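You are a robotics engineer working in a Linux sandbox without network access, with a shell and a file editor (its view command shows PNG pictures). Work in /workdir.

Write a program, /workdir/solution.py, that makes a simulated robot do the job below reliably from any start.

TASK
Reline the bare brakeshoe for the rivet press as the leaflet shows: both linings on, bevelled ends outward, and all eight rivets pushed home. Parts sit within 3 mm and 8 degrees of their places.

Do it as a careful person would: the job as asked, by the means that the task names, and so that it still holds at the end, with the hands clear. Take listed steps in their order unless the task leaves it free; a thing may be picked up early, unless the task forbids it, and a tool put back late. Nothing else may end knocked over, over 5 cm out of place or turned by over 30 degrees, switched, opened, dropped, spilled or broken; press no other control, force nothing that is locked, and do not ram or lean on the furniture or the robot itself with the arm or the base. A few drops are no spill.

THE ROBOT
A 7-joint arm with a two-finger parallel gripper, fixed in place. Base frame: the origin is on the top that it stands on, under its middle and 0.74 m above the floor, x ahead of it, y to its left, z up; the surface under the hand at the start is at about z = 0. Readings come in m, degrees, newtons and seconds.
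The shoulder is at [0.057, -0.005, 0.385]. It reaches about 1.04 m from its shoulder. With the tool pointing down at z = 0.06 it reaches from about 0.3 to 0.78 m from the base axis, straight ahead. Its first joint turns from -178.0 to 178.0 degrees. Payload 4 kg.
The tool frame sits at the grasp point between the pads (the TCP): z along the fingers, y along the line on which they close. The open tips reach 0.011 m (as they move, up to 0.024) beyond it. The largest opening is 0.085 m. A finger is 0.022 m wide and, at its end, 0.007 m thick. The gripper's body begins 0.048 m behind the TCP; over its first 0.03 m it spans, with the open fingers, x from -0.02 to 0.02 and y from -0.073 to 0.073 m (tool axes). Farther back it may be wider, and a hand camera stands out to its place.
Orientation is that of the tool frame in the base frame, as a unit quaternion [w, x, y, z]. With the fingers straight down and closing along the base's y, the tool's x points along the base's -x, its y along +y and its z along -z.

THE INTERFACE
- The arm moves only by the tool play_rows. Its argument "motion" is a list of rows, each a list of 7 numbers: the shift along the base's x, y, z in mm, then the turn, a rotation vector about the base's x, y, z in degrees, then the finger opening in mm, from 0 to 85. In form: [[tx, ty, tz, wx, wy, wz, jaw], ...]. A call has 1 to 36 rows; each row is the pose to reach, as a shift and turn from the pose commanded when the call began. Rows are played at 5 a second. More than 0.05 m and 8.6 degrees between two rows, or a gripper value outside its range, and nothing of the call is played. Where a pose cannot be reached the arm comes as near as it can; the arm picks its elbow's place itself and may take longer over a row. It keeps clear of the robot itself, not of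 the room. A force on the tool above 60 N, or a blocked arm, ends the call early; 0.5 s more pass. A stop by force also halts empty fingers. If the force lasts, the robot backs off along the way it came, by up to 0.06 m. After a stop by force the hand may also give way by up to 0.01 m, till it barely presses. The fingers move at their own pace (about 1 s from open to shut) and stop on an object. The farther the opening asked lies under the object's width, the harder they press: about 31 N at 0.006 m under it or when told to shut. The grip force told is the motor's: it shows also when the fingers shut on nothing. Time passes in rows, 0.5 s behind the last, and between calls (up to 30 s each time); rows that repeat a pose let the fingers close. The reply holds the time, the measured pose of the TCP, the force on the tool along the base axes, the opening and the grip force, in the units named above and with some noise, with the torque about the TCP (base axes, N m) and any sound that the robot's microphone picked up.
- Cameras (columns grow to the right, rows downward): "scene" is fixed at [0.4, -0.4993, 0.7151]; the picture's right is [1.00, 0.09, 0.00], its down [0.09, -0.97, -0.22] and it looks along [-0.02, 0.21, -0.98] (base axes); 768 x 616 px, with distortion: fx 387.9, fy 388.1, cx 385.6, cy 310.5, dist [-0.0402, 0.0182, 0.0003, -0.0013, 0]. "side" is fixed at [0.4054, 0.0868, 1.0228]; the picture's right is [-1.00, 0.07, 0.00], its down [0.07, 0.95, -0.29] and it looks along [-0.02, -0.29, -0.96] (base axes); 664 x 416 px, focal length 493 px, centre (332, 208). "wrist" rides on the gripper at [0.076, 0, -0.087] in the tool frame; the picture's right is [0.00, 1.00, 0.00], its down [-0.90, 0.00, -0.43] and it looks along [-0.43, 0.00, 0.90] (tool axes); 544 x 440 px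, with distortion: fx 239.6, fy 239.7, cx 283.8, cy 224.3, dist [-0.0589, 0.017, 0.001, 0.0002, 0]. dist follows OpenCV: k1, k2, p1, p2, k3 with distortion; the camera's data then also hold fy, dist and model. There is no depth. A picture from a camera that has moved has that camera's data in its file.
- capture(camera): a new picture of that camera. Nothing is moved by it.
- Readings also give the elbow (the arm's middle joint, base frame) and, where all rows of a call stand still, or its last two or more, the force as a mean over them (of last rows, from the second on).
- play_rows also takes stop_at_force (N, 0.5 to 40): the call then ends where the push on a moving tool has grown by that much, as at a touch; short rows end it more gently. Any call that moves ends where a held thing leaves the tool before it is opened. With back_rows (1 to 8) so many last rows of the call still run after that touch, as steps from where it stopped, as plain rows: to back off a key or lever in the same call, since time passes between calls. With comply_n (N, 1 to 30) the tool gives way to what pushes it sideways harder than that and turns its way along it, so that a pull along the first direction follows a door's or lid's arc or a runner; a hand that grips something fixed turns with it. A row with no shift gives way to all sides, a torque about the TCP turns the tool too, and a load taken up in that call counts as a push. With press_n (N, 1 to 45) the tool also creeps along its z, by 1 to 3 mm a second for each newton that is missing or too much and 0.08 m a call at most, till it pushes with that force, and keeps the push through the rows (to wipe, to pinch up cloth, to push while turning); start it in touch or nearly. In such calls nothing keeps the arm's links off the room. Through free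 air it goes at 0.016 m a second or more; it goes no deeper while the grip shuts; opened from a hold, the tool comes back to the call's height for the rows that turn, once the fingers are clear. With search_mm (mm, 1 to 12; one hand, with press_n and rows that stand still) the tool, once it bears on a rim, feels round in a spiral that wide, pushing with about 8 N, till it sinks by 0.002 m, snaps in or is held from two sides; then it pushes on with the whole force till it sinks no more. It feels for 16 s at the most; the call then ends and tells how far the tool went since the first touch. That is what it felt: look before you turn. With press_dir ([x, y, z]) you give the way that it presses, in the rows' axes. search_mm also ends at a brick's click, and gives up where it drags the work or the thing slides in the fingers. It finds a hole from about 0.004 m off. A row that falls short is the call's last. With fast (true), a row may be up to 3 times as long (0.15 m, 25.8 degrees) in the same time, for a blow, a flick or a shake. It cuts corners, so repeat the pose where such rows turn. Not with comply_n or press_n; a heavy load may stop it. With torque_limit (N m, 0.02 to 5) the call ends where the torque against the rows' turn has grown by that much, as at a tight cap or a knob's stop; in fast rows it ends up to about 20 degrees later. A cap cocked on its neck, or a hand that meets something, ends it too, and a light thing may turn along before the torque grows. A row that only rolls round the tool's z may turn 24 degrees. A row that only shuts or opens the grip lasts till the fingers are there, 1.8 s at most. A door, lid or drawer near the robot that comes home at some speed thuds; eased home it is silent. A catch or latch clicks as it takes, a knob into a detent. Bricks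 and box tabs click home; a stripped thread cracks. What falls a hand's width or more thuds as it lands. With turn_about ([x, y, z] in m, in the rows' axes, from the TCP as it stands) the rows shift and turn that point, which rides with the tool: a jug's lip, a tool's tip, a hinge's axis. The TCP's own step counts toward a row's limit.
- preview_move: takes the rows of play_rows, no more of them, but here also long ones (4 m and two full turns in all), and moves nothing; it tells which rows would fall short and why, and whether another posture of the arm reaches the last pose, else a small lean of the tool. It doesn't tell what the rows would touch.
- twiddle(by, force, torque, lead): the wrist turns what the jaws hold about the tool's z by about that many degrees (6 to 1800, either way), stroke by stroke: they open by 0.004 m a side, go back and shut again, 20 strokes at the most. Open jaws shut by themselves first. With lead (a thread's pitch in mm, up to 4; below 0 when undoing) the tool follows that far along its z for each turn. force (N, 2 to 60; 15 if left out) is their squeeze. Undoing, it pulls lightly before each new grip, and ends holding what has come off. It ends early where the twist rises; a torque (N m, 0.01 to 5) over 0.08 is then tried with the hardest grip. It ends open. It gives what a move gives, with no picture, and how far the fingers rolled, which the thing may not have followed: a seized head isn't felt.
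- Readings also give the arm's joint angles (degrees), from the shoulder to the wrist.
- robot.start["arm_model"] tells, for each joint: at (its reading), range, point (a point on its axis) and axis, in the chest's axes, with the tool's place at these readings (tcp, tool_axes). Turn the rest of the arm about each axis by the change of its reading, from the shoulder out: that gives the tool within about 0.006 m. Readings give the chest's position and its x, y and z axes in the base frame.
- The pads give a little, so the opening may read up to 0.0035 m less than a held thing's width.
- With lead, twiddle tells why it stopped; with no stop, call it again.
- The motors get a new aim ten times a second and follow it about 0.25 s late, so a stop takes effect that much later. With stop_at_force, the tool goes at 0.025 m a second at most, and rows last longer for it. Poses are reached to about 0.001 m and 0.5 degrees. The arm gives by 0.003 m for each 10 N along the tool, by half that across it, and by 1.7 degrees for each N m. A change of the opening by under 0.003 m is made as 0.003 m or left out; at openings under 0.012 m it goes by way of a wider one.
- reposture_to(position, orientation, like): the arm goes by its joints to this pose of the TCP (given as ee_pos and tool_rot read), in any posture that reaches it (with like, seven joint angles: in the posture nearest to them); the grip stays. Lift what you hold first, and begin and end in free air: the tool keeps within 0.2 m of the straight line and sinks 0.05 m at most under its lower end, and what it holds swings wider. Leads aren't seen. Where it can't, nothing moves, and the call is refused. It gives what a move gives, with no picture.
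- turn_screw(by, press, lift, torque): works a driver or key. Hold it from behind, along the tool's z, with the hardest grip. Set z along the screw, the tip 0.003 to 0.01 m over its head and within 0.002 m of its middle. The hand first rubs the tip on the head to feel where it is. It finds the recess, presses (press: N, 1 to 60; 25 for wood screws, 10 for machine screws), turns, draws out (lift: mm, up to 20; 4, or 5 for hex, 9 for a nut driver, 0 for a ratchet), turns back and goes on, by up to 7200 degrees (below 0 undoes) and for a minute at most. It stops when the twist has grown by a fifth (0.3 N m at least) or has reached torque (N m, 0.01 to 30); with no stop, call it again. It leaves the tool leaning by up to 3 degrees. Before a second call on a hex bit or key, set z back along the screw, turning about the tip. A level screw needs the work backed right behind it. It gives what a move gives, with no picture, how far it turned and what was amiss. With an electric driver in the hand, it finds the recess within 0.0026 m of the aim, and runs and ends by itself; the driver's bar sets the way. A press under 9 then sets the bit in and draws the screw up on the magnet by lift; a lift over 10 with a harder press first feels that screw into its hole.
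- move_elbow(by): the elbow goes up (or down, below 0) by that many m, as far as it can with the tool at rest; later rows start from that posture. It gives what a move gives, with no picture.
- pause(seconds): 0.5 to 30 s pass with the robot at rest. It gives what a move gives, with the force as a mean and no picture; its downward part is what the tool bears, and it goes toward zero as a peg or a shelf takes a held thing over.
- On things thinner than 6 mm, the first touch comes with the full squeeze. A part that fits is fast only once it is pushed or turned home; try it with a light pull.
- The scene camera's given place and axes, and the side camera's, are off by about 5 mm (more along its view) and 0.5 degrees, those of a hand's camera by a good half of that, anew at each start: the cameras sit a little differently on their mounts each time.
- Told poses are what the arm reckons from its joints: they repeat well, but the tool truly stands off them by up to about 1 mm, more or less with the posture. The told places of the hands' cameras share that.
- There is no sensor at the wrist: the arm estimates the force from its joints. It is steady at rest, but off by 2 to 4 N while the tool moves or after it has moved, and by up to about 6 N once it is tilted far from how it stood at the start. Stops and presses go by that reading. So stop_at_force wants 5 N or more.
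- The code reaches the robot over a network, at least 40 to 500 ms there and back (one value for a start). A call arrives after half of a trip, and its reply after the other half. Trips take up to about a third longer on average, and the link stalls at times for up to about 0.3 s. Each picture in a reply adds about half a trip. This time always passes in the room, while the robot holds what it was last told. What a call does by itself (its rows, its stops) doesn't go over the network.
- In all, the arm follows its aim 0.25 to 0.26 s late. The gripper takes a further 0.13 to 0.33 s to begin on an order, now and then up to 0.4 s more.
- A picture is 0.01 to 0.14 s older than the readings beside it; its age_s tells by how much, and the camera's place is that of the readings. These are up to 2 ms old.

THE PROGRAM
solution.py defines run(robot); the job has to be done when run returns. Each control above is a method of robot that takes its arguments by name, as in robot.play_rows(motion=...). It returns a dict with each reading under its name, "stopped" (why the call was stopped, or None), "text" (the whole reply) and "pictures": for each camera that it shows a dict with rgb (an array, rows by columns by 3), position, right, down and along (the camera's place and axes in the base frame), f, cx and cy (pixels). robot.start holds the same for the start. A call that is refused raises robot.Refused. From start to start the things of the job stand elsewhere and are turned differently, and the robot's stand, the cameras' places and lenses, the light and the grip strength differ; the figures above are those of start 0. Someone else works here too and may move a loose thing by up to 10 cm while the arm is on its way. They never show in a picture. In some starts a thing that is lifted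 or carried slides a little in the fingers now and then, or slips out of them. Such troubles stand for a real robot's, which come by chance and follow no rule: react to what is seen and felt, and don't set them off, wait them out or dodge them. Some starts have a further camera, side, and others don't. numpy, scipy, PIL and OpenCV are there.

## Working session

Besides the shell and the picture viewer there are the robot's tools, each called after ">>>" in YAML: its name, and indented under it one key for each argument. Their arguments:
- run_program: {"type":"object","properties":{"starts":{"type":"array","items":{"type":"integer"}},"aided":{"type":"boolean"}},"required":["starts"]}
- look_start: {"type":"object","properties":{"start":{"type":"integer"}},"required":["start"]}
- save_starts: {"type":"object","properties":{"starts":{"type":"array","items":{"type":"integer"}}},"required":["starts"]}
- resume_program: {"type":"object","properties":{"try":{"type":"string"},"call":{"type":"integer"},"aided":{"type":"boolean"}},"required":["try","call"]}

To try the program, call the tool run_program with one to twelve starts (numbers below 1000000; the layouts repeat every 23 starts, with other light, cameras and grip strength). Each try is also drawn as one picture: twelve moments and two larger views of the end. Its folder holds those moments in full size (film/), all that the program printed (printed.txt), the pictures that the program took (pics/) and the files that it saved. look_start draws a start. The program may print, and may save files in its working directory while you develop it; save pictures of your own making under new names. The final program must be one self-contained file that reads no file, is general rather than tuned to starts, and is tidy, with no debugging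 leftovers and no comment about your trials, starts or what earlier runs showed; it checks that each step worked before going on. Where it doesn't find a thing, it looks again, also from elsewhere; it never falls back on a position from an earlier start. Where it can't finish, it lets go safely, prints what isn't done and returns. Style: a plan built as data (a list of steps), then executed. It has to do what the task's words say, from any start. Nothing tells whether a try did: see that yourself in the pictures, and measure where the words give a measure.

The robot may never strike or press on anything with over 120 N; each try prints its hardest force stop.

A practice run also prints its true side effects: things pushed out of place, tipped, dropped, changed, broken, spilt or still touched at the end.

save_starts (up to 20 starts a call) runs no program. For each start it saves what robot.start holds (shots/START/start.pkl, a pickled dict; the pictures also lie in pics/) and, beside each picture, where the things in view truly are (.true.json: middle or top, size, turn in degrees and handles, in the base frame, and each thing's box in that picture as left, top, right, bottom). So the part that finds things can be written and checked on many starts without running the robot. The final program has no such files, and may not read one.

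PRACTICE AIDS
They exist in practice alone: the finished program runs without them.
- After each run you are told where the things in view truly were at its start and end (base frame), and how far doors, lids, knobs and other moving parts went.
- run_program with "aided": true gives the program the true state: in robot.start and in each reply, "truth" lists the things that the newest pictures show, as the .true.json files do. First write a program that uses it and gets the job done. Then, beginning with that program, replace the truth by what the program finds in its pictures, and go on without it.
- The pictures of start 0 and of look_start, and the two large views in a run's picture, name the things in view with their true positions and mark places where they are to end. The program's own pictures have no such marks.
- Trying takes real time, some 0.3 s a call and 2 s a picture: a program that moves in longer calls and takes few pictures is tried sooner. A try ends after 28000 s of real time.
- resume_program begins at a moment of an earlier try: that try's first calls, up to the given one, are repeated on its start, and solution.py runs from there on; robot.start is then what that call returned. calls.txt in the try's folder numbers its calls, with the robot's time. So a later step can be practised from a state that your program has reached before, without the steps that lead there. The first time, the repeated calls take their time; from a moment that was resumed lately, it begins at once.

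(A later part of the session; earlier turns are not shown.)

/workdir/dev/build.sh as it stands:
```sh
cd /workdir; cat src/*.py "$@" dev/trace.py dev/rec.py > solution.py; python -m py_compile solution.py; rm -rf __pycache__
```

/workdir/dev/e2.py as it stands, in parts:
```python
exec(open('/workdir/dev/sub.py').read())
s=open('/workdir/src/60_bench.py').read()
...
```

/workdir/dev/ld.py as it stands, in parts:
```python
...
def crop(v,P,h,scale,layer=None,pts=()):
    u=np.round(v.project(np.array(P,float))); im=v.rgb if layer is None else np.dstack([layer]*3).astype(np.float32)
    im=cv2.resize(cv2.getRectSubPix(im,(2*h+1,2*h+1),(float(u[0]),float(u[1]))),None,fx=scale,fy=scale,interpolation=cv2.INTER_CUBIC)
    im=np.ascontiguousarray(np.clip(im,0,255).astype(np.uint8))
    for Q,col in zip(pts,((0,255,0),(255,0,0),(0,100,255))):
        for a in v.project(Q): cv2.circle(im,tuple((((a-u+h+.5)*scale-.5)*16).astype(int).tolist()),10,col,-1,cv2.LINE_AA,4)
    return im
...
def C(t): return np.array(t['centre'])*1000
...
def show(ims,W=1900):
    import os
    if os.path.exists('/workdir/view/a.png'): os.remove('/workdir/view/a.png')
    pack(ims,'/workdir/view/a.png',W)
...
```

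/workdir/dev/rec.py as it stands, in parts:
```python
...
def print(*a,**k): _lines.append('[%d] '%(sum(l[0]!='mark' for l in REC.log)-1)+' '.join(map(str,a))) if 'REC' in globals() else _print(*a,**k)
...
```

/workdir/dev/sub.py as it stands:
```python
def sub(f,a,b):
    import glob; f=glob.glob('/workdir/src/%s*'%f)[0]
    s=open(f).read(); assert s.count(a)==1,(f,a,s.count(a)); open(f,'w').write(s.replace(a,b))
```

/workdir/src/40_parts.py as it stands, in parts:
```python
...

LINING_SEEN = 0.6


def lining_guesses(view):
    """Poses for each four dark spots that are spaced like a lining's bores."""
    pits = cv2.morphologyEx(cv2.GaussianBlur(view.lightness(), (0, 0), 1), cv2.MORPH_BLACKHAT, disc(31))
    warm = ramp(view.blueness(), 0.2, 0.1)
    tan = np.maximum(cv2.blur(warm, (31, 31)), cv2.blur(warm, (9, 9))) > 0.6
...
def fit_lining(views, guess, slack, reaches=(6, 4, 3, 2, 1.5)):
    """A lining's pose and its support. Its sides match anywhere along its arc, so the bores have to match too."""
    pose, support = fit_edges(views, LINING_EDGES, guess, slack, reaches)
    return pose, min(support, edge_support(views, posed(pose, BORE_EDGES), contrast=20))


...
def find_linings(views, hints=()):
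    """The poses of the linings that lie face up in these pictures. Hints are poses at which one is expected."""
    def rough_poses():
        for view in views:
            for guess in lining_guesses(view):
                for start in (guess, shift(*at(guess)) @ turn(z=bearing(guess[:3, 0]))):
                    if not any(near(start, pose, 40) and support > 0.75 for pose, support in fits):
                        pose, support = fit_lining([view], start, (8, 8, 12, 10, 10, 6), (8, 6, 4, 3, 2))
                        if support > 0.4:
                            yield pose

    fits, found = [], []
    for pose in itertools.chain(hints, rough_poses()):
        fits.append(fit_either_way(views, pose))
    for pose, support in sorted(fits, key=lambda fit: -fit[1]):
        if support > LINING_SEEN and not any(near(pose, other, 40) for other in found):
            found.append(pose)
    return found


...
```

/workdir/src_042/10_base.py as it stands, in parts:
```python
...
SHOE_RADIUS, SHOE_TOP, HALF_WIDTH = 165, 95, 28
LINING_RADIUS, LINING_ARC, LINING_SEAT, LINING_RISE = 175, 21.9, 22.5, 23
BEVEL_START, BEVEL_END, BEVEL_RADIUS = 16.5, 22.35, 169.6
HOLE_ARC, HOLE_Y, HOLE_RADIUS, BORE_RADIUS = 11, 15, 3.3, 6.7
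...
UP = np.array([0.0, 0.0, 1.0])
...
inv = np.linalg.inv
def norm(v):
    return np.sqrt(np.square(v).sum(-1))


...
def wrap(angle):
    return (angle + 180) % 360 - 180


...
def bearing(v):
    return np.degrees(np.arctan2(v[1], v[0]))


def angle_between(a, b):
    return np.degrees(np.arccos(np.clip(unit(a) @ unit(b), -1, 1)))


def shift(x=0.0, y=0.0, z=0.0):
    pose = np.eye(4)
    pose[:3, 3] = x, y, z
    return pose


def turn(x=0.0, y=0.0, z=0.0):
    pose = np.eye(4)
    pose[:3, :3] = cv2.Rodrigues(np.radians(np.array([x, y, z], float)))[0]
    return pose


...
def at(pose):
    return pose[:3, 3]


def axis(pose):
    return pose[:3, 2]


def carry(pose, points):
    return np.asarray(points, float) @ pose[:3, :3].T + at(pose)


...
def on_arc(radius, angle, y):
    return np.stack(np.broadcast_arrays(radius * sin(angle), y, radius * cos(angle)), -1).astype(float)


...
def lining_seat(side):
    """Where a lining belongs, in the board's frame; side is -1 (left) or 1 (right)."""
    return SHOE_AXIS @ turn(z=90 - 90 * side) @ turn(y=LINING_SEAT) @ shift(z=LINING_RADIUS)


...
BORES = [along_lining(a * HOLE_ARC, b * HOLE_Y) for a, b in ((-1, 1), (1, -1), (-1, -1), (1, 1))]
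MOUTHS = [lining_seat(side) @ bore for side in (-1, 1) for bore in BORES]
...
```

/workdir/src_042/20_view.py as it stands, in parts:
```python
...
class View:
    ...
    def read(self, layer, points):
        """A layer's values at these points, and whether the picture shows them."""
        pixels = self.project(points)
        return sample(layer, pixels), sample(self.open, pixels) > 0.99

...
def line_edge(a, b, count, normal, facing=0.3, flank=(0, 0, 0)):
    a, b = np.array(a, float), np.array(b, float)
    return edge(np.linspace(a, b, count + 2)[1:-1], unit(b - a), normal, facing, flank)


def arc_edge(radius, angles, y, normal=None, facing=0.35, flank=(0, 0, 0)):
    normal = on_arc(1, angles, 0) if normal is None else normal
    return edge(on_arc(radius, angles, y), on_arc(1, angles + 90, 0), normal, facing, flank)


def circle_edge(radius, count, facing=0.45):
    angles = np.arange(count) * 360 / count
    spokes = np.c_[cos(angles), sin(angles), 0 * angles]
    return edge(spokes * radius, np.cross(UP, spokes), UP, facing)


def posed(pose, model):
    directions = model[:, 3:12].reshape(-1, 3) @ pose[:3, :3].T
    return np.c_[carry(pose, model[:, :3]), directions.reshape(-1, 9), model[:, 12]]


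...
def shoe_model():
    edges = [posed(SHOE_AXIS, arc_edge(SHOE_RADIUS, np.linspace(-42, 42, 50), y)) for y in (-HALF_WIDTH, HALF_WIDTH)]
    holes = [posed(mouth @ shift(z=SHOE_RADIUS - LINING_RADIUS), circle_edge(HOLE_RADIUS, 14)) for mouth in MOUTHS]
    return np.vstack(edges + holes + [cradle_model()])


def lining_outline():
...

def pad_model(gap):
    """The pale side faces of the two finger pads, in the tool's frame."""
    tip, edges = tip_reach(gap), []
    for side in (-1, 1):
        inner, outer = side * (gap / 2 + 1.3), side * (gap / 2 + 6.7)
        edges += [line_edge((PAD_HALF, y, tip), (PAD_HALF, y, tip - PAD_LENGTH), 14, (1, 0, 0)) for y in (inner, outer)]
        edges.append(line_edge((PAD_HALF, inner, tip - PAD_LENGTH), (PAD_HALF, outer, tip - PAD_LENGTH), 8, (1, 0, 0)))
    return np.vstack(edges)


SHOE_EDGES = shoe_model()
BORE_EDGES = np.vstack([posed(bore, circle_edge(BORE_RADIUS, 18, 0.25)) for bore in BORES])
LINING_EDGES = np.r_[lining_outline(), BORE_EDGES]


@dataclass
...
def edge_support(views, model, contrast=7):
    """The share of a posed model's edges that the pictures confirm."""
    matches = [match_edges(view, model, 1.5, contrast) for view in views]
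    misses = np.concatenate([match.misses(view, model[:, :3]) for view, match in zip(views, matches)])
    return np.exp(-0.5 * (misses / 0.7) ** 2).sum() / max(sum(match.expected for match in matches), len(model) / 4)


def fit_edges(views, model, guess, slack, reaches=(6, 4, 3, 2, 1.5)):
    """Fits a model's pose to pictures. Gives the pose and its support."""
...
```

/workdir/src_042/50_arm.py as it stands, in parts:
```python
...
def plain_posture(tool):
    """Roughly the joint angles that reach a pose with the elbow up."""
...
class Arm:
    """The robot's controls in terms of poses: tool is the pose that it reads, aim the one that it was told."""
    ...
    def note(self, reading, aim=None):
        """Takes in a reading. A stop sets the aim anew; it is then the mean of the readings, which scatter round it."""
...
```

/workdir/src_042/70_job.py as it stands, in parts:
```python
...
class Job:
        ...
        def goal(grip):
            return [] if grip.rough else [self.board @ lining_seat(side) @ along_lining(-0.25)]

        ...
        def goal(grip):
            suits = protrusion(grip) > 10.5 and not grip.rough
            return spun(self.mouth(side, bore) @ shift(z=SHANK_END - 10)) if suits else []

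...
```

```bash
cd /workdir && cat dev/rec.py; cat dev/ld.py; python - <<'E'
import pickle
L=pickle.load(open('runs/044_start148/log.pkl','rb'))
print(type(L))
log=L if isinstance(L,list) else L['log']
n=0
for l in log:
    if l[0] in('capture',): n+=1; continue
    r=l[2]
    if isinstance(r,dict) and ('text' in r or 'refused' in r):
        n+=1
        if n>62: print(n,l[0],r.get('joint angles'),r.get('ee_pos'),str(r.get('refused') or '')[:200],r.get('text','')[:150].replace('\n',' | ') if l[0]=='preview_move' else '')
E
```

```text
# ---- development recorder
import pickle as _pickle, traceback as _tb
np.set_printoptions(precision=1, suppress=True, linewidth=170)
class Recorder:
    def __init__(s, robot):
        s._r=robot; s.Refused=robot.Refused; s.start=robot.start; s.log=[('start',{},s._slim(robot.start))]; s.truth=robot.start.get('truth')
    def _slim(s,r):
        r=dict(r); r['pictures']={k:{**{a:b for a,b in v.items() if a!='rgb'},'png':cv2.imencode('.png',v['rgb'])[1]} for k,v in r.get('pictures',{}).items()}; return r
    def mark(s,tag,**kw): s.log.append(('mark',{'tag':tag,**kw},{}))
    def __getattr__(s,name):
        f=getattr(s._r,name)
        def call(**kw):
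            r=f(**kw); s.log.append((name,kw,s._slim(r))); s.truth=r.get('truth') or s.truth
            if r.get('stopped') and 'as was asked' not in r['stopped'] or 'short' in r['text'] or 'sound' in r['text']: print('  !!',name,r.get('t'),str(r['stopped'])[:120],[l[:200] for l in r['text'].split('\n') if 'short' in l or 'sound' in l])
            return r
        return call
_run=run
_print=print; _lines=[]
def print(*a,**k): _lines.append('[%d] '%(sum(l[0]!='mark' for l in REC.log)-1)+' '.join(map(str,a))) if 'REC' in globals() else _print(*a,**k)
def run(robot):
    global REC
    REC=Recorder(robot)
    try: _run(REC)
    except Exception: print(_tb.format_exc()); _print('CRASH',_tb.format_exc()[-300:])
    finally: open('notes.txt','w').write('\n'.join(_lines)+'\n'); _pickle.dump(REC.log,open('log.pkl','wb'))
import sys,glob,pickle,time
exec(''.join(open(f).read() for f in sorted(glob.glob('/workdir/src/*.py'))))
from PIL import Image
np.set_printoptions(precision=2, suppress=True, linewidth=170)
def unpic(p): return {**p,'rgb':cv2.imdecode(p['png'],1)}
class Log:
    def __init__(s,d):
        s.name=d.rstrip('/').split('/')[-1]; s.log=pickle.load(open(d+'/log.pkl','rb')); st=s.log[0][2]; st['pictures']={k:unpic(v) for k,v in st['pictures'].items()}
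        class R: start=st
        s.arm=A=Arm(R); A.told_mount=A.mount; s.truth=st.get('truth'); s.views=[]; tag=''; n=0; truth=s.truth; s.marks=[]
        for name,kw,r in s.log:
            if name=='mark' and kw['tag']=='cal': s.board=kw['board']; A.mount=kw['mount']
        for name,kw,r in s.log[1:]:
            if name=='mark': tag=kw['tag']; s.marks.append((n,kw)); continue
            n+=1; truth=r.get('truth') or truth
            if 'ee_pos' in r: A.note(r)
            if name=='capture':
                p=unpic(r['pictures'][kw['camera']]); v=View(p,A.tool,A.gap,A.mount) if kw['camera']=='wrist' else View(p); v.tag=tag; v.n=n; v.truth=truth; s.views.append(v); tag=''
        s.end=truth
        if s.name[:3] in('006','007'):
            s.board,A.mount,s.sup=calibrate(s.tagged('shoe')+s.tagged('jaw')[:2],s.board,A.told_mount)
            for v in s.views: v.seat(A.mount)
    def tagged(s,t): return [v for v in s.views if v.tag.startswith(t)]
    def at(s,n): return min(s.views,key=lambda v:abs(v.n-n))
    def things(s,n): return [t for t in s.truth if n in t['name']] or [t for v in s.views for t in v.truth if n in t['name']][:1]
SURV=sorted(glob.glob('/workdir/runs/00[67]_*'))
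def pack(ims,out,W=1900):
    x=y=h=0;pos=[]
    for im in ims:
        if x+im.shape[1]>W: x=0;y+=h;h=0
        pos.append((x,y));x+=im.shape[1];h=max(h,im.shape[0])
    M=Image.new('RGB',(max(p[0]+im.shape[1] for p,im in zip(pos,ims)),y+h))
    for p,im in zip(pos,ims): M.paste(Image.fromarray(np.clip(im,0,255).astype(np.uint8)),p)
    M.save(out)
def crop(v,P,h,scale,layer=None,pts=()):
    u=np.round(v.project(np.array(P,float))); im=v.rgb if layer is None else np.dstack([layer]*3).astype(np.float32)
    im=cv2.resize(cv2.getRectSubPix(im,(2*h+1,2*h+1),(float(u[0]),float(u[1]))),None,fx=scale,fy=scale,interpolation=cv2.INTER_CUBIC)
    im=np.ascontiguousarray(np.clip(im,0,255).astype(np.uint8))
    for Q,col in zip(pts,((0,255,0),(255,0,0),(0,100,255))):
        for a in v.project(Q): cv2.circle(im,tuple((((a-u+h+.5)*scale-.5)*16).astype(int).tolist()),10,col,-1,cv2.LINE_AA,4)
    return im
def yellow(L):
    ys=[]
    for v in L.tagged('shoe'):
        y,ok=v.read(v.tints(),carry(L.board,cloud(np.r_[-200:200:8],np.r_[70:170:8],(12,)))); ys+=list(y[ok])
    return np.median(ys,0)
def C(t): return np.array(t['centre'])*1000
def outline(v,pose,h,scale,layer=None,pts=()):
    P=carry(pose,RIVET_MIDDLE); im=crop(v,P,h,scale,layer,pts); u=np.round(v.project(P)); n=im.shape[0]
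    px=(cloud(range(n),range(n))[:,::-1]+.5)/scale-.5-h+u; d=inside_rivet(v,pose,px).reshape(n,n)
    im[(abs(d)<.5/scale)&(np.add.outer(range(n),range(n))%4<2)]=(0,255,255); return im
def marks(L,k,n): return [m for i,m in L.marks if i==n and m['tag']==k]
def calls(L,a,b,text=False):
    cs=[c for c in L.log if c[0]!='mark']
    for n in range(a,b+1):
        name,kw,r=cs[n]
        if 'ee_pos' in r: print(n,name,len(kw.get('motion',[])),np.round(kw.get('motion',[[0]])[-1],1),np.array(r['ee_pos'])*1000,r['force'],r['finger_gap'],r['t'],r['stopped'] if text else bool(r['stopped']))

def track(L,name,a=0,b=9999,least=0.5):
    "prints changes of truth positions in the true board frame"
    s=L.things('brakeshoe')[0]; B=inv(shift(*C(s)[:2])@turn(z=s['yaw'])); known=[]; cs=[c for c in L.log if c[0]!='mark']
    for n,(nm,kw,r) in enumerate(cs):
        for t in r.get('truth') or []:
            if name in t['name']:
                p=carry(B,C(t))
                if not any(norm(p-k)<least for k in known):
                    known.append(p)
                    if a<=n<=b: print(n,nm,t['name'],p.round(1),t.get('tilt'),t['yaw'])
def R(n,s): 
    L=Log('/workdir/runs/%03d_start%d'%(n,s)); L.tint=[m['tint'] for i,m in L.marks if m['tag']=='tint'][-1]; return L
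def show(ims,W=1900):
    import os
    if os.path.exists('/workdir/view/a.png'): os.remove('/workdir/view/a.png')
    pack(ims,'/workdir/view/a.png',W)
import json
class Plain:
    "views of an unaided run, from its pics folder"
    def __init__(s,run,start):
        st=pickle.load(open('/workdir/shots/%d/start.pkl'%start,'rb'))
        class Rb: start=st; Refused=KeyError
        s.job=Job(Rb); s.arm=A=s.job.arm; s.told=A.mount; s.dir='/workdir/runs/%03d_start%d/pics/'%(run,start)
        s.ns=sorted(int(f.split('/')[-1].split('_')[0]) for f in glob.glob(s.dir+'*_wrist.png'))
        s.truth=json.load(open('/workdir/shots/%d/pics/000_scene.true.json'%start))
    def view(s,n,gap=85,name='wrist'):
        p=json.load(open(s.dir+'%03d_%s.json'%(n,name))); p['rgb']=np.array(Image.open(s.dir+'%03d_%s.png'%(n,name)).convert('RGB'))
        v=View(p,told_camera(p)@inv(s.told),gap,s.arm.mount) if name=='wrist' else View(p); v.n=n; return v
    def calib(s):
        V=[s.view(n) for n in s.ns[2:7]]
        g=shoe_guesses([s.view(2,name='scene')],(300,0),750,8)[0]; g=shoe_guesses(V[:1],at(g),270,3)[0]
        g=fit_edges(V[:1],SHOE_EDGES,g,(20,20,4,.5,.5,5))[0]
        s.board,s.arm.mount,sup=calibrate(V,g,s.told); s.tint=board_tint(V,s.board); s.job.board,s.job.tint=s.board,s.tint; s.V=V
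        print('board',at(s.board),bearing(s.board[:3,0]),sup)
    def call(s,n,gap=85):
        caps=[int(l.split()[0]) for l in open(s.dir+'../calls.txt') if 'capture' in l]
        allp=sorted(int(f.split('/')[-1].split('_')[0]) for f in glob.glob(s.dir+'*.png')); allp=[a for a in allp if a>0]
        return s.view(allp[caps.index(n)],gap)
def shot(n):
    st=pickle.load(open('/workdir/shots/%d/start.pkl'%n,'rb'))
    class Rb: start=st
    A=Arm(Rb); V={k:View(p,A.tool,A.gap,A.mount) if k=='wrist' else View(p) for k,p in st['pictures'].items()}
    T=[t for f in glob.glob('/workdir/shots/%d/pics/*.true.json'%n) for t in json.load(open(f))['things']]
    s=([t for t in T if 'brakeshoe' in t['name']] or [t for m in SHOTS if m%23==n%23 for f in glob.glob('/workdir/shots/%d/pics/*.true.json'%m) for t in json.load(open(f))['things'] if 'brakeshoe' in t['name']])[0]
    return V,shift(*C(s)[:2])@turn(z=s['yaw']),T
SHOTS=sorted(int(d.split('/')[-1]) for d in glob.glob('/workdir/shots/*'))
def calcase(s):
    log=pickle.load(open('/tmp/cal/%s.pkl'%s,'rb'))
    class Rb: start=log[0][2]
    A=Arm(Rb); V=[]; T=[t for c in log for t in c[2].get('truth') or [] if 'brakeshoe' in t['name']]
    for nm,kw,r in log[1:]:
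        if 'ee_pos' in r: A.note(r)
        if nm=='capture' and kw['camera']=='wrist': p=unpic(r['pictures']['wrist']); V.append(View(p,A.tool,A.gap,A.mount)); V[-1].told=told_camera(p); V[-1].joints=A.joints
        if nm=='mark' and kw['tag']=='shoe': g=kw['pose']; k=len(V)-1
    return V[k:],g,A.mount,T and shift(*C(T[0])[:2])@turn(z=T[0]['yaw'])
<class 'list'>
63 play_rows [77.2, 29.1, 23.7, 135.7, -3.2, 9.6, 69.6] [0.2774, 0.2514, 0.1539]  
65 preview_move None None  every row is in reach
66 play_rows [48.0, 33.8, 22.1, 114.4, -37.5, 56.9, 33.8] [0.2814, 0.2657, 0.1943]  
68 preview_move None None  every row is in reach
69 play_rows [77.9, 20.8, 9.0, 137.0, 53.4, 17.7, 42.6] [0.255, 0.2793, 0.1981]  
71 preview_move None None  every row is in reach
72 play_rows [6.5, 62.0, 23.0, 135.9, 98.8, -74.8, 48.5] [0.2924, 0.2045, 0.1311]  
74 preview_move None None  every row is in reach
75 play_rows [98.5, 47.2, 81.1, 130.5, 115.6, -65.4, -159.8] [0.248, 0.2662, 0.1895]  
77 move_elbow [86.2, 30.8, 54.6, 130.1, 127.3, -44.2, -174.6] [0.2482, 0.2664, 0.1898]  
78 play_rows [106.0, 40.9, 91.1, 133.0, 105.5, -51.8, -151.7] [0.3331, 0.2867, 0.2482]  
79 move_elbow [104.0, 31.5, 80.8, 133.0, 110.0, -39.5, -156.5] [0.3331, 0.2867, 0.2482]  
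80 play_rows [105.4, 35.9, 86.0, 133.0, 64.7, -45.1, -122.9] [0.4216, 0.3792, 0.3445]  
81 move_elbow [103.1, 29.7, 78.4, 133.0, 60.7, -37.8, -116.5] [0.4215, 0.3791, 0.3443]  
82 play_rows [105.5, 36.0, 86.2, 133.1, 107.5, -45.3, -153.8] [0.3325, 0.2864, 0.2479]  
83 move_elbow [104.0, 31.3, 80.7, 133.1, 110.0, -39.3, -156.4] [0.3326, 0.2865, 0.2481]  
84 play_rows [105.1, 102.9, 140.0, 137.2, 100.1, -116.9, -175.3] [0.2735, 0.2923, 0.2104]  
85 pause [105.2, 102.9, 140.0, 137.2, 100.1, -116.9, -175.3] [0.2735, 0.2923, 0.2104]  
```

```bash
cd /workdir && cat > dev/stuck2.py <<'E'

def run(robot):
    arm=Arm(robot); print(arm.joints, at(arm.tool))
    def rp(goal,like=None,tag=''):
        x, y, z, w = Rotation.from_matrix(goal[:3, :3]).as_quat().tolist()
        kw={} if like is None else dict(like=list(map(float,like)))
        try:
            r=robot.reposture_to(position=(at(goal)/1000).tolist(), orientation=[w, x, y, z], **kw); arm.note(r); print(tag,'OK',arm.joints); return True
        except robot.Refused as e: print(tag,'REFUSED',e)
    g=arm.tool
    print(plain_posture(g))
    if rp(g,plain_posture(g),'same'): return
    for k in range(4):
        try:
            r=robot.move_elbow(by=0.3); arm.note(r); print('elbow',arm.joints,r['elbow'],r['text'][:200].replace('\n','|'))
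        except robot.Refused as e: print('elbow REFUSED',e)
    if rp(g,plain_posture(g),'same'): return
    g2=shift(z=120)@g
    if rp(g2,plain_posture(g2),'higher'): return
E
sh dev/build.sh dev/stuck2.py; tail -8 runs/044_start148/calls.txt; python -c "
import pickle;s=pickle.load(open('shots/148/start.pkl','rb'));print(s['arm_model'],s['joint angles'],s['ee_pos'])"
```

```text
663 1402.6 s play_rows
664 1404.3 s move_elbow
665 1407.5 s play_rows
666 1409.0 s move_elbow
667 1412.0 s play_rows
668 1413.6 s move_elbow
669 1419.0 s play_rows
670 1420.6 s pause
{'at': [37.75, 31.45, -8.8, 88.91, 5.29, 60.05, 132.06], 'range': [[-175.0, 175.0], [-126.0, 126.0], [-175.0, 175.0], [2.0, 145.0], [-175.0, 175.0], [-117.0, 117.0], [-175.0, 175.0]], 'point': [[0.06, 0.0, -0.1283], [0.0633, -0.0042, 0.0], [0.154, 0.0579, 0.1795], [0.2363, 0.1296, 0.3595], [0.3528, 0.2681, 0.2559], [0.4141, 0.3364, 0.203], [0.414, 0.3364, 0.0355]], 'axis': [[0.0, 0.0, 1.0], [-0.6122, 0.7907, 0.0], [-0.4126, -0.3195, -0.8531], [-0.7083, 0.7014, 0.0799], [-0.5805, -0.6431, 0.4994], [-0.7423, 0.6701, 0.0], [0.0002, 0.0002, 1.0]], 'slides': [False, False, False, False, False, False, False], 'tcp': [0.414, 0.3364, -0.1065], 'tool_axes': [[-1.0, 0.0002, 0.0002], [0.0002, 1.0, -0.0002], [-0.0002, -0.0002, -1.0]]} [37.8, 31.5, -8.8, 88.9, 5.3, 60.1, 132.1] [0.414, 0.3364, 0.2784]
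```

>>> resume_program:
  try: "044_start148"
  call: 668
  aided: true

```text
start 148: the program ran to its end; ended at 1412 s after 0 calls; force stops 0; side effects: none; picture: runs/045_start148/film.png
truly, at the start (base frame, m): brake lining middle [0.235, 0.683, 0.022], turned -33.0 degrees; lining rivet middle [0.418, 0.591, 0.024], turned 111.0 degrees; lining rivet middle [0.417, 0.635, 0.024], turned 109.0 degrees; lining rivet middle [0.424, 0.689, 0.024], turned 71.0 degrees; lining rivet middle [0.413, 0.558, 0.024], turned -64.0 degrees; brake lining middle [0.21, 0.06, 0.023], turned 95.0 degrees; lining rivet middle [0.365, -0.04, 0.012], turned -55.0 degrees; lining rivet middle [0.436, 0.094, 0.024], turned 48.0 degrees; lining rivet middle [0.332, -0.036, 0.012], turned -60.0 degrees; lining rivet middle [0.275, 0.072, 0.024], turned 48.0 degrees; lining leaflet middle [0.56, 0.363, 0.133], turned -90.0 degrees; bare brakeshoe middle [0.265, 0.33, 0.054], turned -90.0 degrees; lining board middle [0.305, 0.33, 0.011], turned -90.0 degrees
truly, at the end (base frame, m): brake lining middle [0.36, 0.367, 0.024], turned 56.0 degrees; lining rivet middle [0.28, 0.363, 0.088], turned 102.0 degrees; lining rivet middle [0.25, 0.363, 0.088], turned 101.0 degrees; lining rivet middle [0.25, 0.42, 0.064], turned 51.0 degrees; lining rivet middle [0.28, 0.42, 0.064], turned -77.0 degrees; brake lining middle [0.264, 0.393, 0.081], turned 90.0 degrees; lining rivet middle [0.365, -0.04, 0.012], turned -55.0 degrees; lining rivet middle [0.436, 0.094, 0.024], turned 48.0 degrees; lining rivet middle [0.332, -0.036, 0.012], turned -60.0 degrees; lining rivet middle [0.275, 0.072, 0.024], turned 48.0 degrees; bare brakeshoe middle [0.265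, 0.33, 0.054], turned -90.0 degrees; lining board middle [0.305, 0.33, 0.011], turned -90.0 degrees; lining leaflet middle [0.56, 0.363, 0.133], turned -90.0 degrees
CRASH ion.py", line 1784, in run
    arm=Arm(robot); print(arm.joints, at(arm.tool))
  File "solution.py", line 836, in __init__
    self.mount = inv(self.tool) @ told_camera(robot.start["pictures"]["wrist"])
                                              ~~~~~~~~~~~~~~~~~~~~~~~^^^^^^^^^
KeyError: 'wrist'
```

```bash
cd /workdir && python - <<'E'
s=open('dev/stuck2.py').read()
s=s.replace("    arm=Arm(robot);","    robot.start['pictures']=robot.capture(camera='wrist')['pictures']\n    arm=Arm(robot);")
open('dev/stuck2.py','w').write(s)
E
sh dev/build.sh dev/stuck2.py
```

```text
(no output)
```

>>> resume_program:
  try: "044_start148"
  call: 668
  aided: true

```text
start 148: the program ran to its end; ended at 1422 s after 2 calls; force stops 0; side effects: none; picture: runs/046_start148/film.png
truly, at the start (base frame, m): brake lining middle [0.235, 0.683, 0.022], turned -33.0 degrees; lining rivet middle [0.418, 0.591, 0.024], turned 111.0 degrees; lining rivet middle [0.417, 0.635, 0.024], turned 109.0 degrees; lining rivet middle [0.424, 0.689, 0.024], turned 71.0 degrees; lining rivet middle [0.413, 0.558, 0.024], turned -64.0 degrees; brake lining middle [0.21, 0.06, 0.023], turned 95.0 degrees; lining rivet middle [0.365, -0.04, 0.012], turned -55.0 degrees; lining rivet middle [0.436, 0.094, 0.024], turned 48.0 degrees; lining rivet middle [0.332, -0.036, 0.012], turned -60.0 degrees; lining rivet middle [0.275, 0.072, 0.024], turned 48.0 degrees; lining leaflet middle [0.56, 0.363, 0.133], turned -90.0 degrees; bare brakeshoe middle [0.265, 0.33, 0.054], turned -90.0 degrees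; lining board middle [0.305, 0.33, 0.011], turned -90.0 degrees
truly, at the end (base frame, m): brake lining middle [0.36, 0.367, 0.024], turned 56.0 degrees; lining rivet middle [0.28, 0.363, 0.088], turned 102.0 degrees; lining rivet middle [0.25, 0.363, 0.088], turned 101.0 degrees; lining rivet middle [0.25, 0.42, 0.064], turned 51.0 degrees; lining rivet middle [0.28, 0.42, 0.064], turned -77.0 degrees; brake lining middle [0.264, 0.393, 0.081], turned 90.0 degrees; lining rivet middle [0.365, -0.04, 0.012], turned -55.0 degrees; lining rivet middle [0.436, 0.094, 0.024], turned 48.0 degrees; lining rivet middle [0.332, -0.036, 0.012], turned -60.0 degrees; lining rivet middle [0.275, 0.072, 0.024], turned 48.0 degrees; bare brakeshoe middle [0.265, 0.33, 0.054], turned -90.0 degrees; lining board middle [0.305, 0.33, 0.011], turned -90.0 degrees; lining leaflet middle [0.56, 0.363, 0.133], turned -90.0 degrees
```

```bash
cd /workdir && cat runs/046_start148/notes.txt | cut -c1-500
```

```text
[1] [104.1, 31.4, 80.9, 133.0, 109.9, -39.5, -156.4] [332.7 286.9 248.2]
[1] [ 46.4  13.8   0.  131.5  -0.1  12.7 -48.4]
[2] same OK [47.1, 13.9, 0.7, 131.5, -0.3, 12.7, -48.4]
```

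```bash
cd /workdir && cat dev/t67.py; ls /tmp/ov; cat > dev/t68.py <<'E'
exec(open('/workdir/dev/ld.py').read())
def load(f):
    D=pickle.load(open(f,'rb'))
    for v in D['V']: v.rgb=v.rgb.astype(np.float32); v.open=v.open.astype(np.float32)
    return D
if __name__=='__main__':
  ims=[]
  for f in sorted(glob.glob('/tmp/ov/*.pkl')):
    D=load(f); t=D['t']; print(f,len(D['V']),t.get('tilt'),carry(inv(D['board']),C(t)),t)
    V=sorted(D['V'],key=lambda v:norm(at(v.camera)-C(t)))
    for v in V[:1]+V[-1:]: ims.append(crop(v,C(t),90,2))
  show(ims)
E
OMP_NUM_THREADS=1 python dev/t68.py | cut -c1-330
```

```text
# collects views of overturned linings
exec(open('/workdir/dev/ld.py').read())
import os
os.makedirs('/tmp/ov',exist_ok=True); ims=[]
for d in sorted(glob.glob('/workdir/runs/%s_*'%sys.argv[1])):
    if d.endswith('035_start5044'): continue
    L=R(int(sys.argv[1]),int(d.split('start')[1])); G={}
    for v in L.views:
        if not v.gap or v.gap<80: continue
        for t in v.truth:
            if t['name']=='brake lining' and t['tilt']>55: G.setdefault(tuple(np.round(C(t)/6)),(t,[]))[1].append(v)
    for t,V in G.values():
        V=V[:60]; print(L.name,V[0].n,len(V),carry(inv(L.board),C(t)).round(),t['tilt'],round(wrap(t['yaw']-bearing(L.board[:3,0]))))
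        v=min(V,key=lambda v:norm(at(v.camera)-C(t))+norm(v.project(C(t))-(280,180))); ims.append(crop(v,C(t),110,1.4))
        for v in V: v.rgb=v.rgb.astype(np.uint8); v.open=v.open.astype(np.uint8)
        pickle.dump(dict(t=t,V=V,board=L.board,tint=L.tint,name='%s/%d'%(L.name,V[0].n)),open('/tmp/ov/%s_%d.pkl'%(L.name,V[0].n),'wb'))
    del L,G
show(ims)
035_start5001_176.pkl
035_start5012_147.pkl
035_start5025_160.pkl
035_start5038_146.pkl
035_start5038_186.pkl
035_start5038_64.pkl
035_start5066_105.pkl
035_start5066_64.pkl
035_start5073_111.pkl
/tmp/ov/035_start5001_176.pkl 44 180 [-46.54  99.44  23.  ] {'name': 'brake lining', 'centre': [0.365, 0.376, 0.023], 'size': [0.131, 0.056, 0.021], 'yaw': 67.0, 'tilt': 180, 'foot_top_z': [0.012, 0.034]}
/tmp/ov/035_start5012_147.pkl 44 165 [ -27.7  -119.12   17.85] {'name': 'brake lining', 'centre': [0.145, 0.308, 0.018], 'size': [0.131, 0.056, 0.021], 'yaw': 91.0, 'tilt': 165, 'foot_top_z': [0.0, 0.035]}
/tmp/ov/035_start5025_160.pkl 53 180 [-41.97  95.76  23.14] {'name': 'brake lining', 'centre': [0.483, -0.027, 0.023], 'size': [0.131, 0.056, 0.021], 'yaw': 36.0, 'tilt': 180, 'foot_top_z': [0.012, 0.034]}
/tmp/ov/035_start5038_146.pkl 9 90 [ -31.91 -137.8    27.89] {'name': 'brake lining', 'centre': [0.38, 0.201, 0.028], 'size': [0.131, 0.056, 0.021], 'yaw': 43.0, 'tilt': 90, 'foot_top_z': [0.0, 0.056]}
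/tmp/ov/035_start5038_186.pkl 60 180 [ -34.76 -142.02   10.89] {'name': 'brake lining', 'centre': [0.379, 0.206, 0.011], 'size': [0.131, 0.056, 0.021], 'yaw': 34.0, 'tilt': 180, 'foot_top_z': [0.0, 0.022]}
/tmp/ov/035_start5038_64.pkl 18 90 [ -31.88 -132.14   27.89] {'name': 'brake lining', 'centre': [0.384, 0.197, 0.028], 'size': [0.131, 0.056, 0.021], 'yaw': 44.0, 'tilt': 90, 'foot_top_z': [0.0, 0.056]}
/tmp/ov/035_start5066_105.pkl 33 166 [ 156.25 -118.64   17.83] {'name': 'brake lining', 'centre': [0.146, 0.123, 0.018], 'size': [0.131, 0.056, 0.021], 'yaw': -48.0, 'tilt': 166, 'foot_top_z': [-0.008, 0.045]}
/tmp/ov/035_start5066_64.pkl 42 180 [-51.48 101.62  22.83] {'name': 'brake lining', 'centre': [0.366, 0.331, 0.023], 'size': [0.131, 0.056, 0.021], 'yaw': 81.0, 'tilt': 180, 'foot_top_z': [0.012, 0.034]}
/tmp/ov/035_start5073_111.pkl 46 180 [-40.16  97.52  23.06] {'name': 'brake lining', 'centre': [0.483, -0.03, 0.023], 'size': [0.131, 0.056, 0.021], 'yaw': 31.0, 'tilt': 180, 'foot_top_z': [0.012, 0.034]}
```

View /workdir/view/a.png

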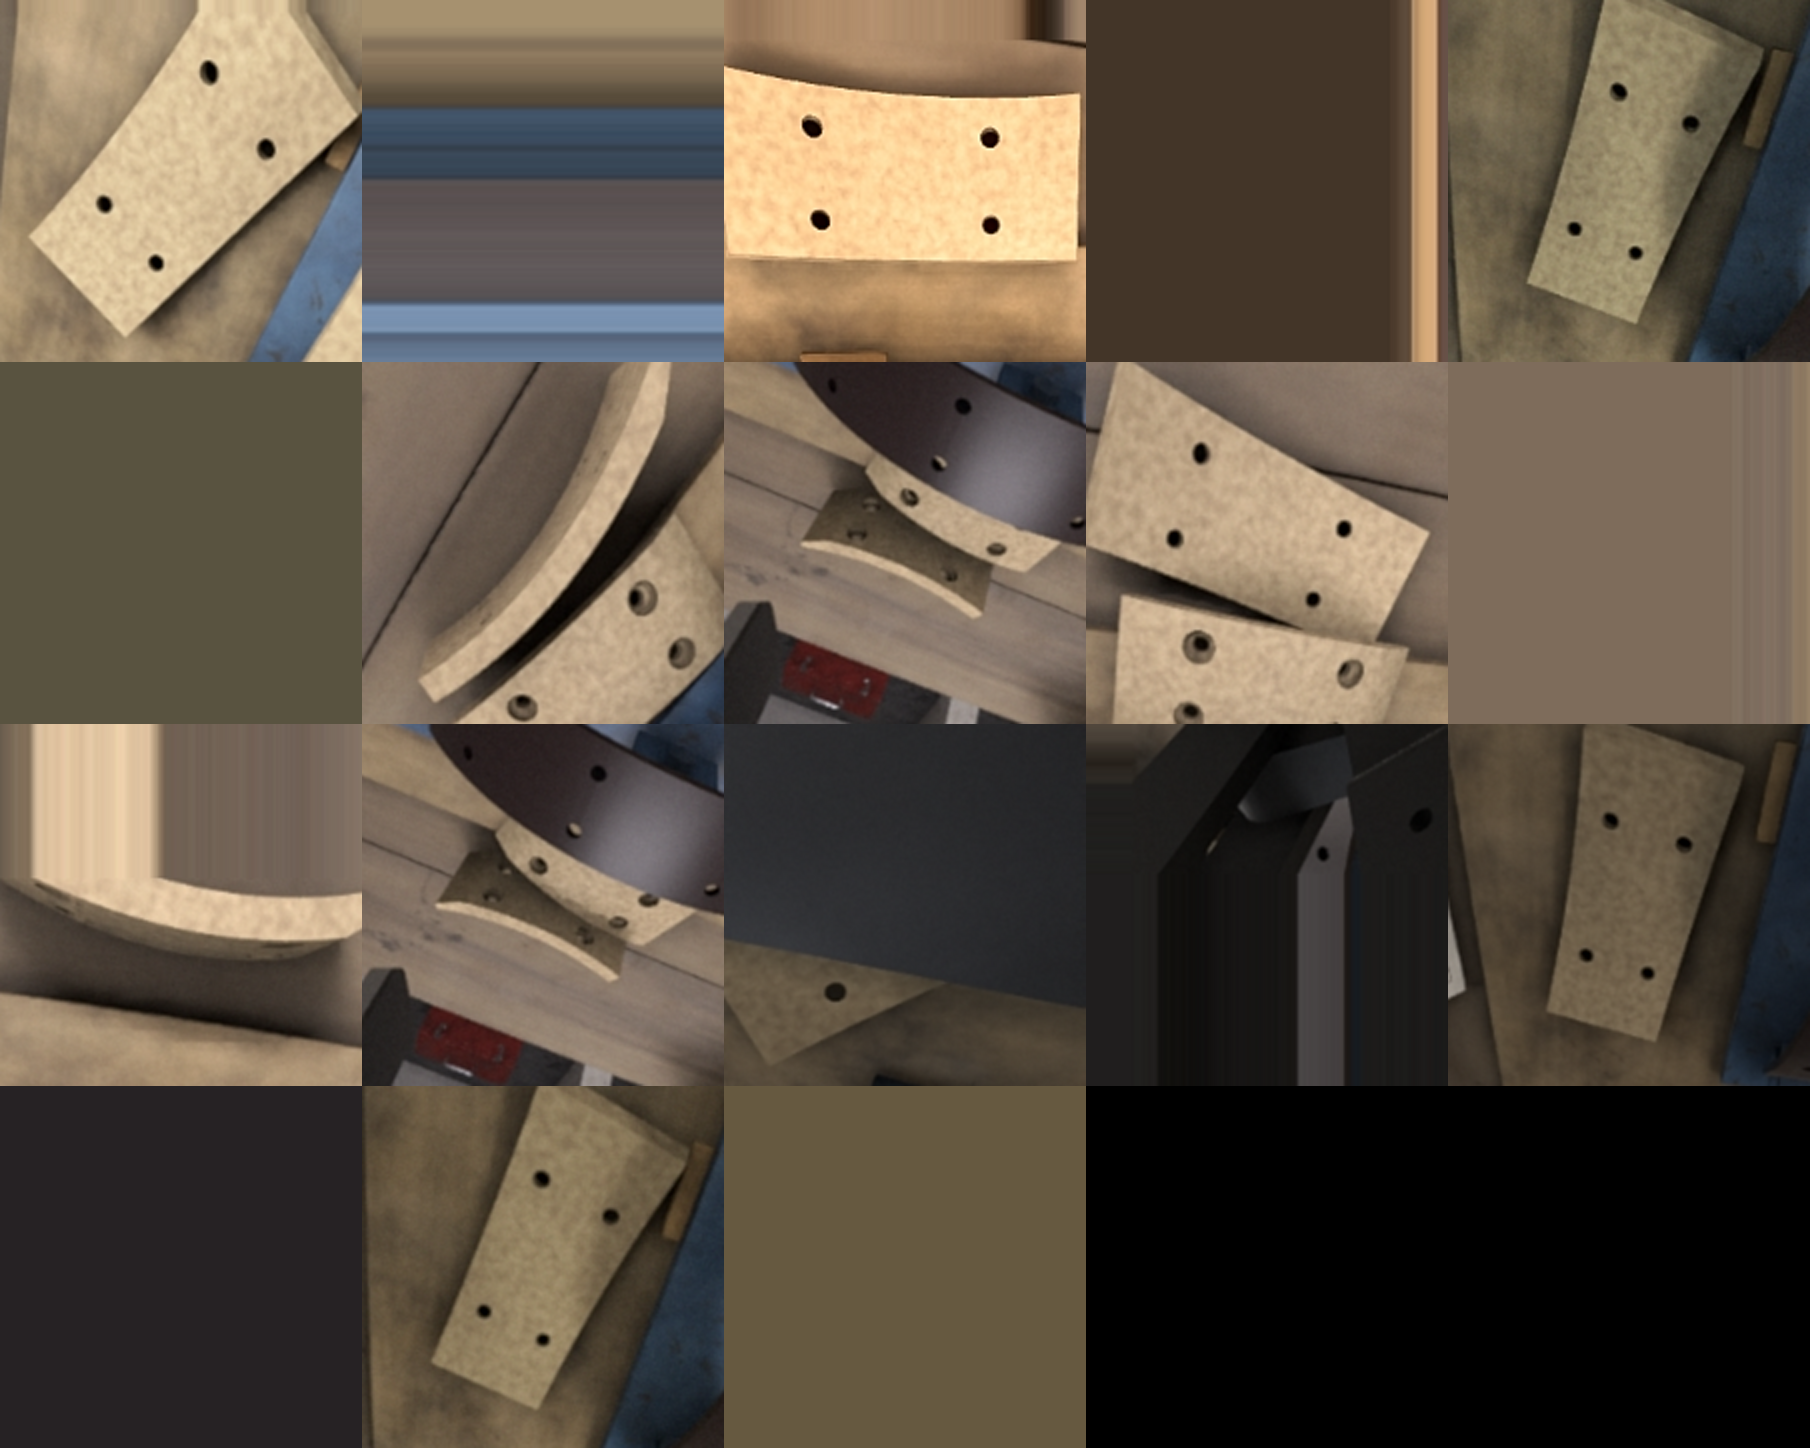

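```bash
cd /workdir && cat dev/sub.py && cat > /tmp/ed.py <<'E'
exec(open('/workdir/dev/sub.py').read())
sub(20,'''def pad_model(gap):''','''def lining_back_outline():
    angles = np.linspace(1 - LINING_ARC, LINING_ARC - 1, 30)
    edges = [line_edge(*on_arc(SHOE_RADIUS, angle, (-HALF_WIDTH, HALF_WIDTH)), 20, on_arc(-1, angle, 0), 0.15)
             for angle in (-LINING_ARC, BEVEL_END)]
    edges += [arc_edge(SHOE_RADIUS, angles, y, on_arc(-1, angles, 0), flank=(0, np.sign(y), 0))
              for y in (-HALF_WIDTH, HALF_WIDTH)]
    return posed(shift(z=-LINING_RADIUS), np.vstack(edges))


def pad_model(gap):''')
sub(20,'''LINING_EDGES = np.r_[lining_outline(), BORE_EDGES]
''','''LINING_EDGES = np.r_[lining_outline(), BORE_EDGES]
BACK_EDGES = np.r_[lining_back_outline(), HOLE_EDGES]
''')
sub(20,'''    holes = [posed(mouth @ shift(z=SHOE_RADIUS - LINING_RADIUS), circle_edge(HOLE_RADIUS, 14)) for mouth in MOUTHS]
''','''    holes = [posed(lining_seat(side), HOLE_EDGES) for side in (-1, 1)]
''')
sub(20,'''SHOE_EDGES = shoe_model()
''','''HOLE_EDGES = np.vstack([posed(bore @ shift(z=-THICKNESS), circle_edge(HOLE_RADIUS, 14)) for bore in BORES])
SHOE_EDGES = shoe_model()
''')
sub(10,'''BEVEL_START,''','''THICKNESS = LINING_RADIUS - SHOE_RADIUS
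BEVEL_START,''')
sub(40,'''    pose, support = fit_edges(views, LINING_EDGES, guess, slack, reaches)
    return pose, min(support, edge_support(views, posed(pose, BORE_EDGES), contrast=20))
''','''    edges, bores = (LINING_EDGES, BORE_EDGES) if face_up(guess) else (BACK_EDGES, HOLE_EDGES)
    pose, support = fit_edges(views, edges, guess, slack, reaches)
    return pose, min(support, edge_support(views, posed(pose, bores), contrast=20))
''')
sub(40,'''LINING_SEEN = 0.6

''','''LINING_SEEN = 0.6


def face_up(lining):
    return axis(lining)[2] > 0

''')
sub(40,'''                for start in (guess, shift(*at(guess)) @ turn(z=bearing(guess[:3, 0]))):
''','''                upright = [guess, shift(*at(guess)) @ turn(z=bearing(guess[:3, 0]))]
                for start in upright + [pose @ shift(z=-THICKNESS) @ turn(x=180) for pose in upright]:
''')
sub(40,'linings that lie face up in these pictures. Hints','linings in these pictures, either way up. Hints')
E
python /tmp/ed.py; cat > dev/t69.py <<'E'
exec(open('/workdir/dev/t68.py').read().split("if __name__")[0])
ims=[]
for f in sorted(glob.glob('/tmp/ov/*.pkl')):
    D=load(f); t=D['t']
    if t['tilt']<120: continue
    V=D['V']; print(f); k=0
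    # groups of four consecutive views in which the lining is in the frame
    vis=[v for v in V if v.read(v.open,C(t)[None])[1][0] and norm(at(v.camera)-C(t))<420]
    for v in vis[:14]:
        t0=time.time(); P=[p for p in find_linings([v]) if norm(at(p)-C(t))<35]
        print('  ',v.n,'dist %.0f slant %.0f'%(norm(at(v.camera)-C(t)),angle_between(at(v.camera)-C(t),UP)),[(carry(p,(0,0,-11))-C(t),round(angle_between(axis(p),UP)),round(wrap(bearing(p[:3,0])-t['yaw'])),round(fit_lining([v],p,(1,)*6,(1.5,))[1],2)) for p in P],sum(norm(at(g)-C(t))<40 for g in lining_guesses(v)),'%.1fs'%(time.time()-t0))
        if P and k<1: k+=1; ims.append(crop(v,C(t),90,3,pts=[carry(P[0],BACK_EDGES[:,:3])]))
show(ims)
E
OMP_NUM_THREADS=1 python dev/t69.py | cut -c1-200
```

```text
def sub(f,a,b):
    import glob; f=glob.glob('/workdir/src/%s*'%f)[0]
    s=open(f).read(); assert s.count(a)==1,(f,a,s.count(a)); open(f,'w').write(s.replace(a,b))
/tmp/ov/035_start5001_176.pkl
   179 dist 227 slant 10 [] 4 1.5s
   182 dist 212 slant 23 [] 5 1.4s
   185 dist 241 slant 32 [] 3 0.9s
   188 dist 233 slant 4 [] 1 0.7s
   191 dist 313 slant 42 [] 0 0.6s
   194 dist 264 slant 37 [] 1 0.8s
   197 dist 249 slant 10 [] 7 0.6s
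   200 dist 298 slant 35 [] 0 0.5s
   222 dist 233 slant 16 [] 4 1.1s
   225 dist 211 slant 22 [] 4 1.4s
   229 dist 262 slant 38 [] 0 0.9s
   232 dist 233 slant 4 [] 1 0.8s
   235 dist 313 slant 42 [] 0 0.7s
   238 dist 264 slant 37 [] 1 1.7s
/tmp/ov/035_start5012_147.pkl
   147 dist 234 slant 3 [] 2 1.3s
   150 dist 276 slant 34 [] 0 0.3s
   153 dist 239 slant 33 [] 1 0.9s
   157 dist 211 slant 1 [] 2 1.6s
   160 dist 329 slant 44 [] 0 0.7s
   166 dist 284 slant 40 [] 2 1.1s
   169 dist 316 slant 38 [] 0 0.2s
   172 dist 260 slant 16 [] 2 0.5s
   192 dist 240 slant 13 [] 2 1.3s
   195 dist 299 slant 40 [] 0 1.0s
   198 dist 262 slant 40 [] 2 1.2s
   201 dist 216 slant 12 [] 5 0.9s
   205 dist 329 slant 44 [] 0 0.7s
   212 dist 285 slant 40 [] 2 0.9s
/tmp/ov/035_start5025_160.pkl
   163 dist 226 slant 10 [] 4 1.4s
   166 dist 213 slant 23 [] 4 1.9s
   169 dist 239 slant 31 [] 4 1.8s
   173 dist 234 slant 4 [] 3 0.7s
   177 dist 310 slant 41 [] 0 0.6s
   181 dist 264 slant 37 [] 1 1.1s
   184 dist 249 slant 11 [] 13 2.3s
   187 dist 296 slant 34 [] 0 1.2s
   210 dist 223 slant 1 [] 3 0.8s
   213 dist 231 slant 32 [] 1 1.0s
   216 dist 259 slant 38 [] 0 1.1s
   219 dist 234 slant 4 [] 7 1.7s
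   224 dist 310 slant 41 [] 0 0.6s
   227 dist 265 slant 37 [] 0 1.0s
/tmp/ov/035_start5038_186.pkl
   186 dist 252 slant 17 [] 5 1.5s
   189 dist 272 slant 30 [] 2 0.8s
   192 dist 270 slant 39 [] 1 1.8s
   196 dist 231 slant 20 [] 2 1.3s
   199 dist 350 slant 46 [] 0 0.3s
   205 dist 298 slant 41 [] 2 0.7s
   208 dist 334 slant 40 [] 0 0.5s
   211 dist 271 slant 19 [] 0 0.7s
   226 dist 249 slant 15 [] 2 1.3s
   230 dist 271 slant 30 [] 2 1.1s
   233 dist 264 slant 38 [] 1 2.6s
   237 dist 228 slant 17 [] 2 0.8s
   240 dist 350 slant 46 [] 0 0.3s
   246 dist 297 slant 41 [] 1 1.2s
/tmp/ov/035_start5066_105.pkl
   105 dist 273 slant 31 [] 3 3.3s
   108 dist 281 slant 35 [] 2 1.3s
   111 dist 306 slant 49 [] 0 0.5s
   114 dist 255 slant 34 [] 0 1.1s
   124 dist 408 slant 58 [] 0 1.4s
   127 dist 390 slant 50 [] 0 1.7s
   130 dist 346 slant 44 [] 3 1.0s
   137 dist 283 slant 36 [] 3 2.4s
   140 dist 206 slant 13 [] 0 1.0s
   144 dist 251 slant 33 [] 0 1.1s
   149 dist 311 slant 41 [] 0 2.0s
   187 dist 191 slant 13 [] 1 0.3s
   190 dist 272 slant 33 [] 1 1.4s
   193 dist 204 slant 7 [] 3 0.6s
/tmp/ov/035_start5066_64.pkl
   67 dist 225 slant 7 [] 6 3.4s
   70 dist 219 slant 26 [] 9 4.7s
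   73 dist 247 slant 34 [] 3 1.2s
   76 dist 234 slant 4 [] 2 0.6s
   80 dist 315 slant 42 [] 0 1.0s
   83 dist 262 slant 36 [] 2 1.4s
   86 dist 250 slant 10 [] 4 1.1s
   89 dist 299 slant 35 [] 0 1.0s
   108 dist 266 slant 33 [] 3 1.3s
   114 dist 316 slant 49 [] 0 1.1s
   118 dist 233 slant 4 [] 2 0.5s
   121 dist 315 slant 42 [] 0 0.7s
   124 dist 263 slant 36 [] 2 1.4s
   127 dist 249 slant 10 [] 10 1.7s
/tmp/ov/035_start5073_111.pkl
   114 dist 228 slant 12 [] 6 1.6s
   117 dist 213 slant 23 [] 2 1.2s
   120 dist 235 slant 29 [] 2 0.7s
   123 dist 233 slant 3 [] 2 0.7s
   127 dist 311 slant 42 [] 0 0.3s
   130 dist 266 slant 37 [] 2 0.9s
   133 dist 250 slant 11 [] 8 1.1s
   136 dist 298 slant 35 [] 0 0.7s
   177 dist 223 slant 4 [] 9 1.3s
   180 dist 232 slant 32 [] 1 1.6s
   183 dist 264 slant 39 [] 0 0.7s
   186 dist 233 slant 3 [] 2 1.2s
   191 dist 312 slant 42 [] 0 0.4s
   194 dist 266 slant 38 [] 0 1.1sTraceback (most recent call last):
  File "/workdir/dev/t69.py", line 13, in <module>
    show(ims)
    ~~~~^^^^^
  File "<string>", line 74, in show
  File "<string>", line 32, in pack
ValueError: max() iterable argument is empty
```

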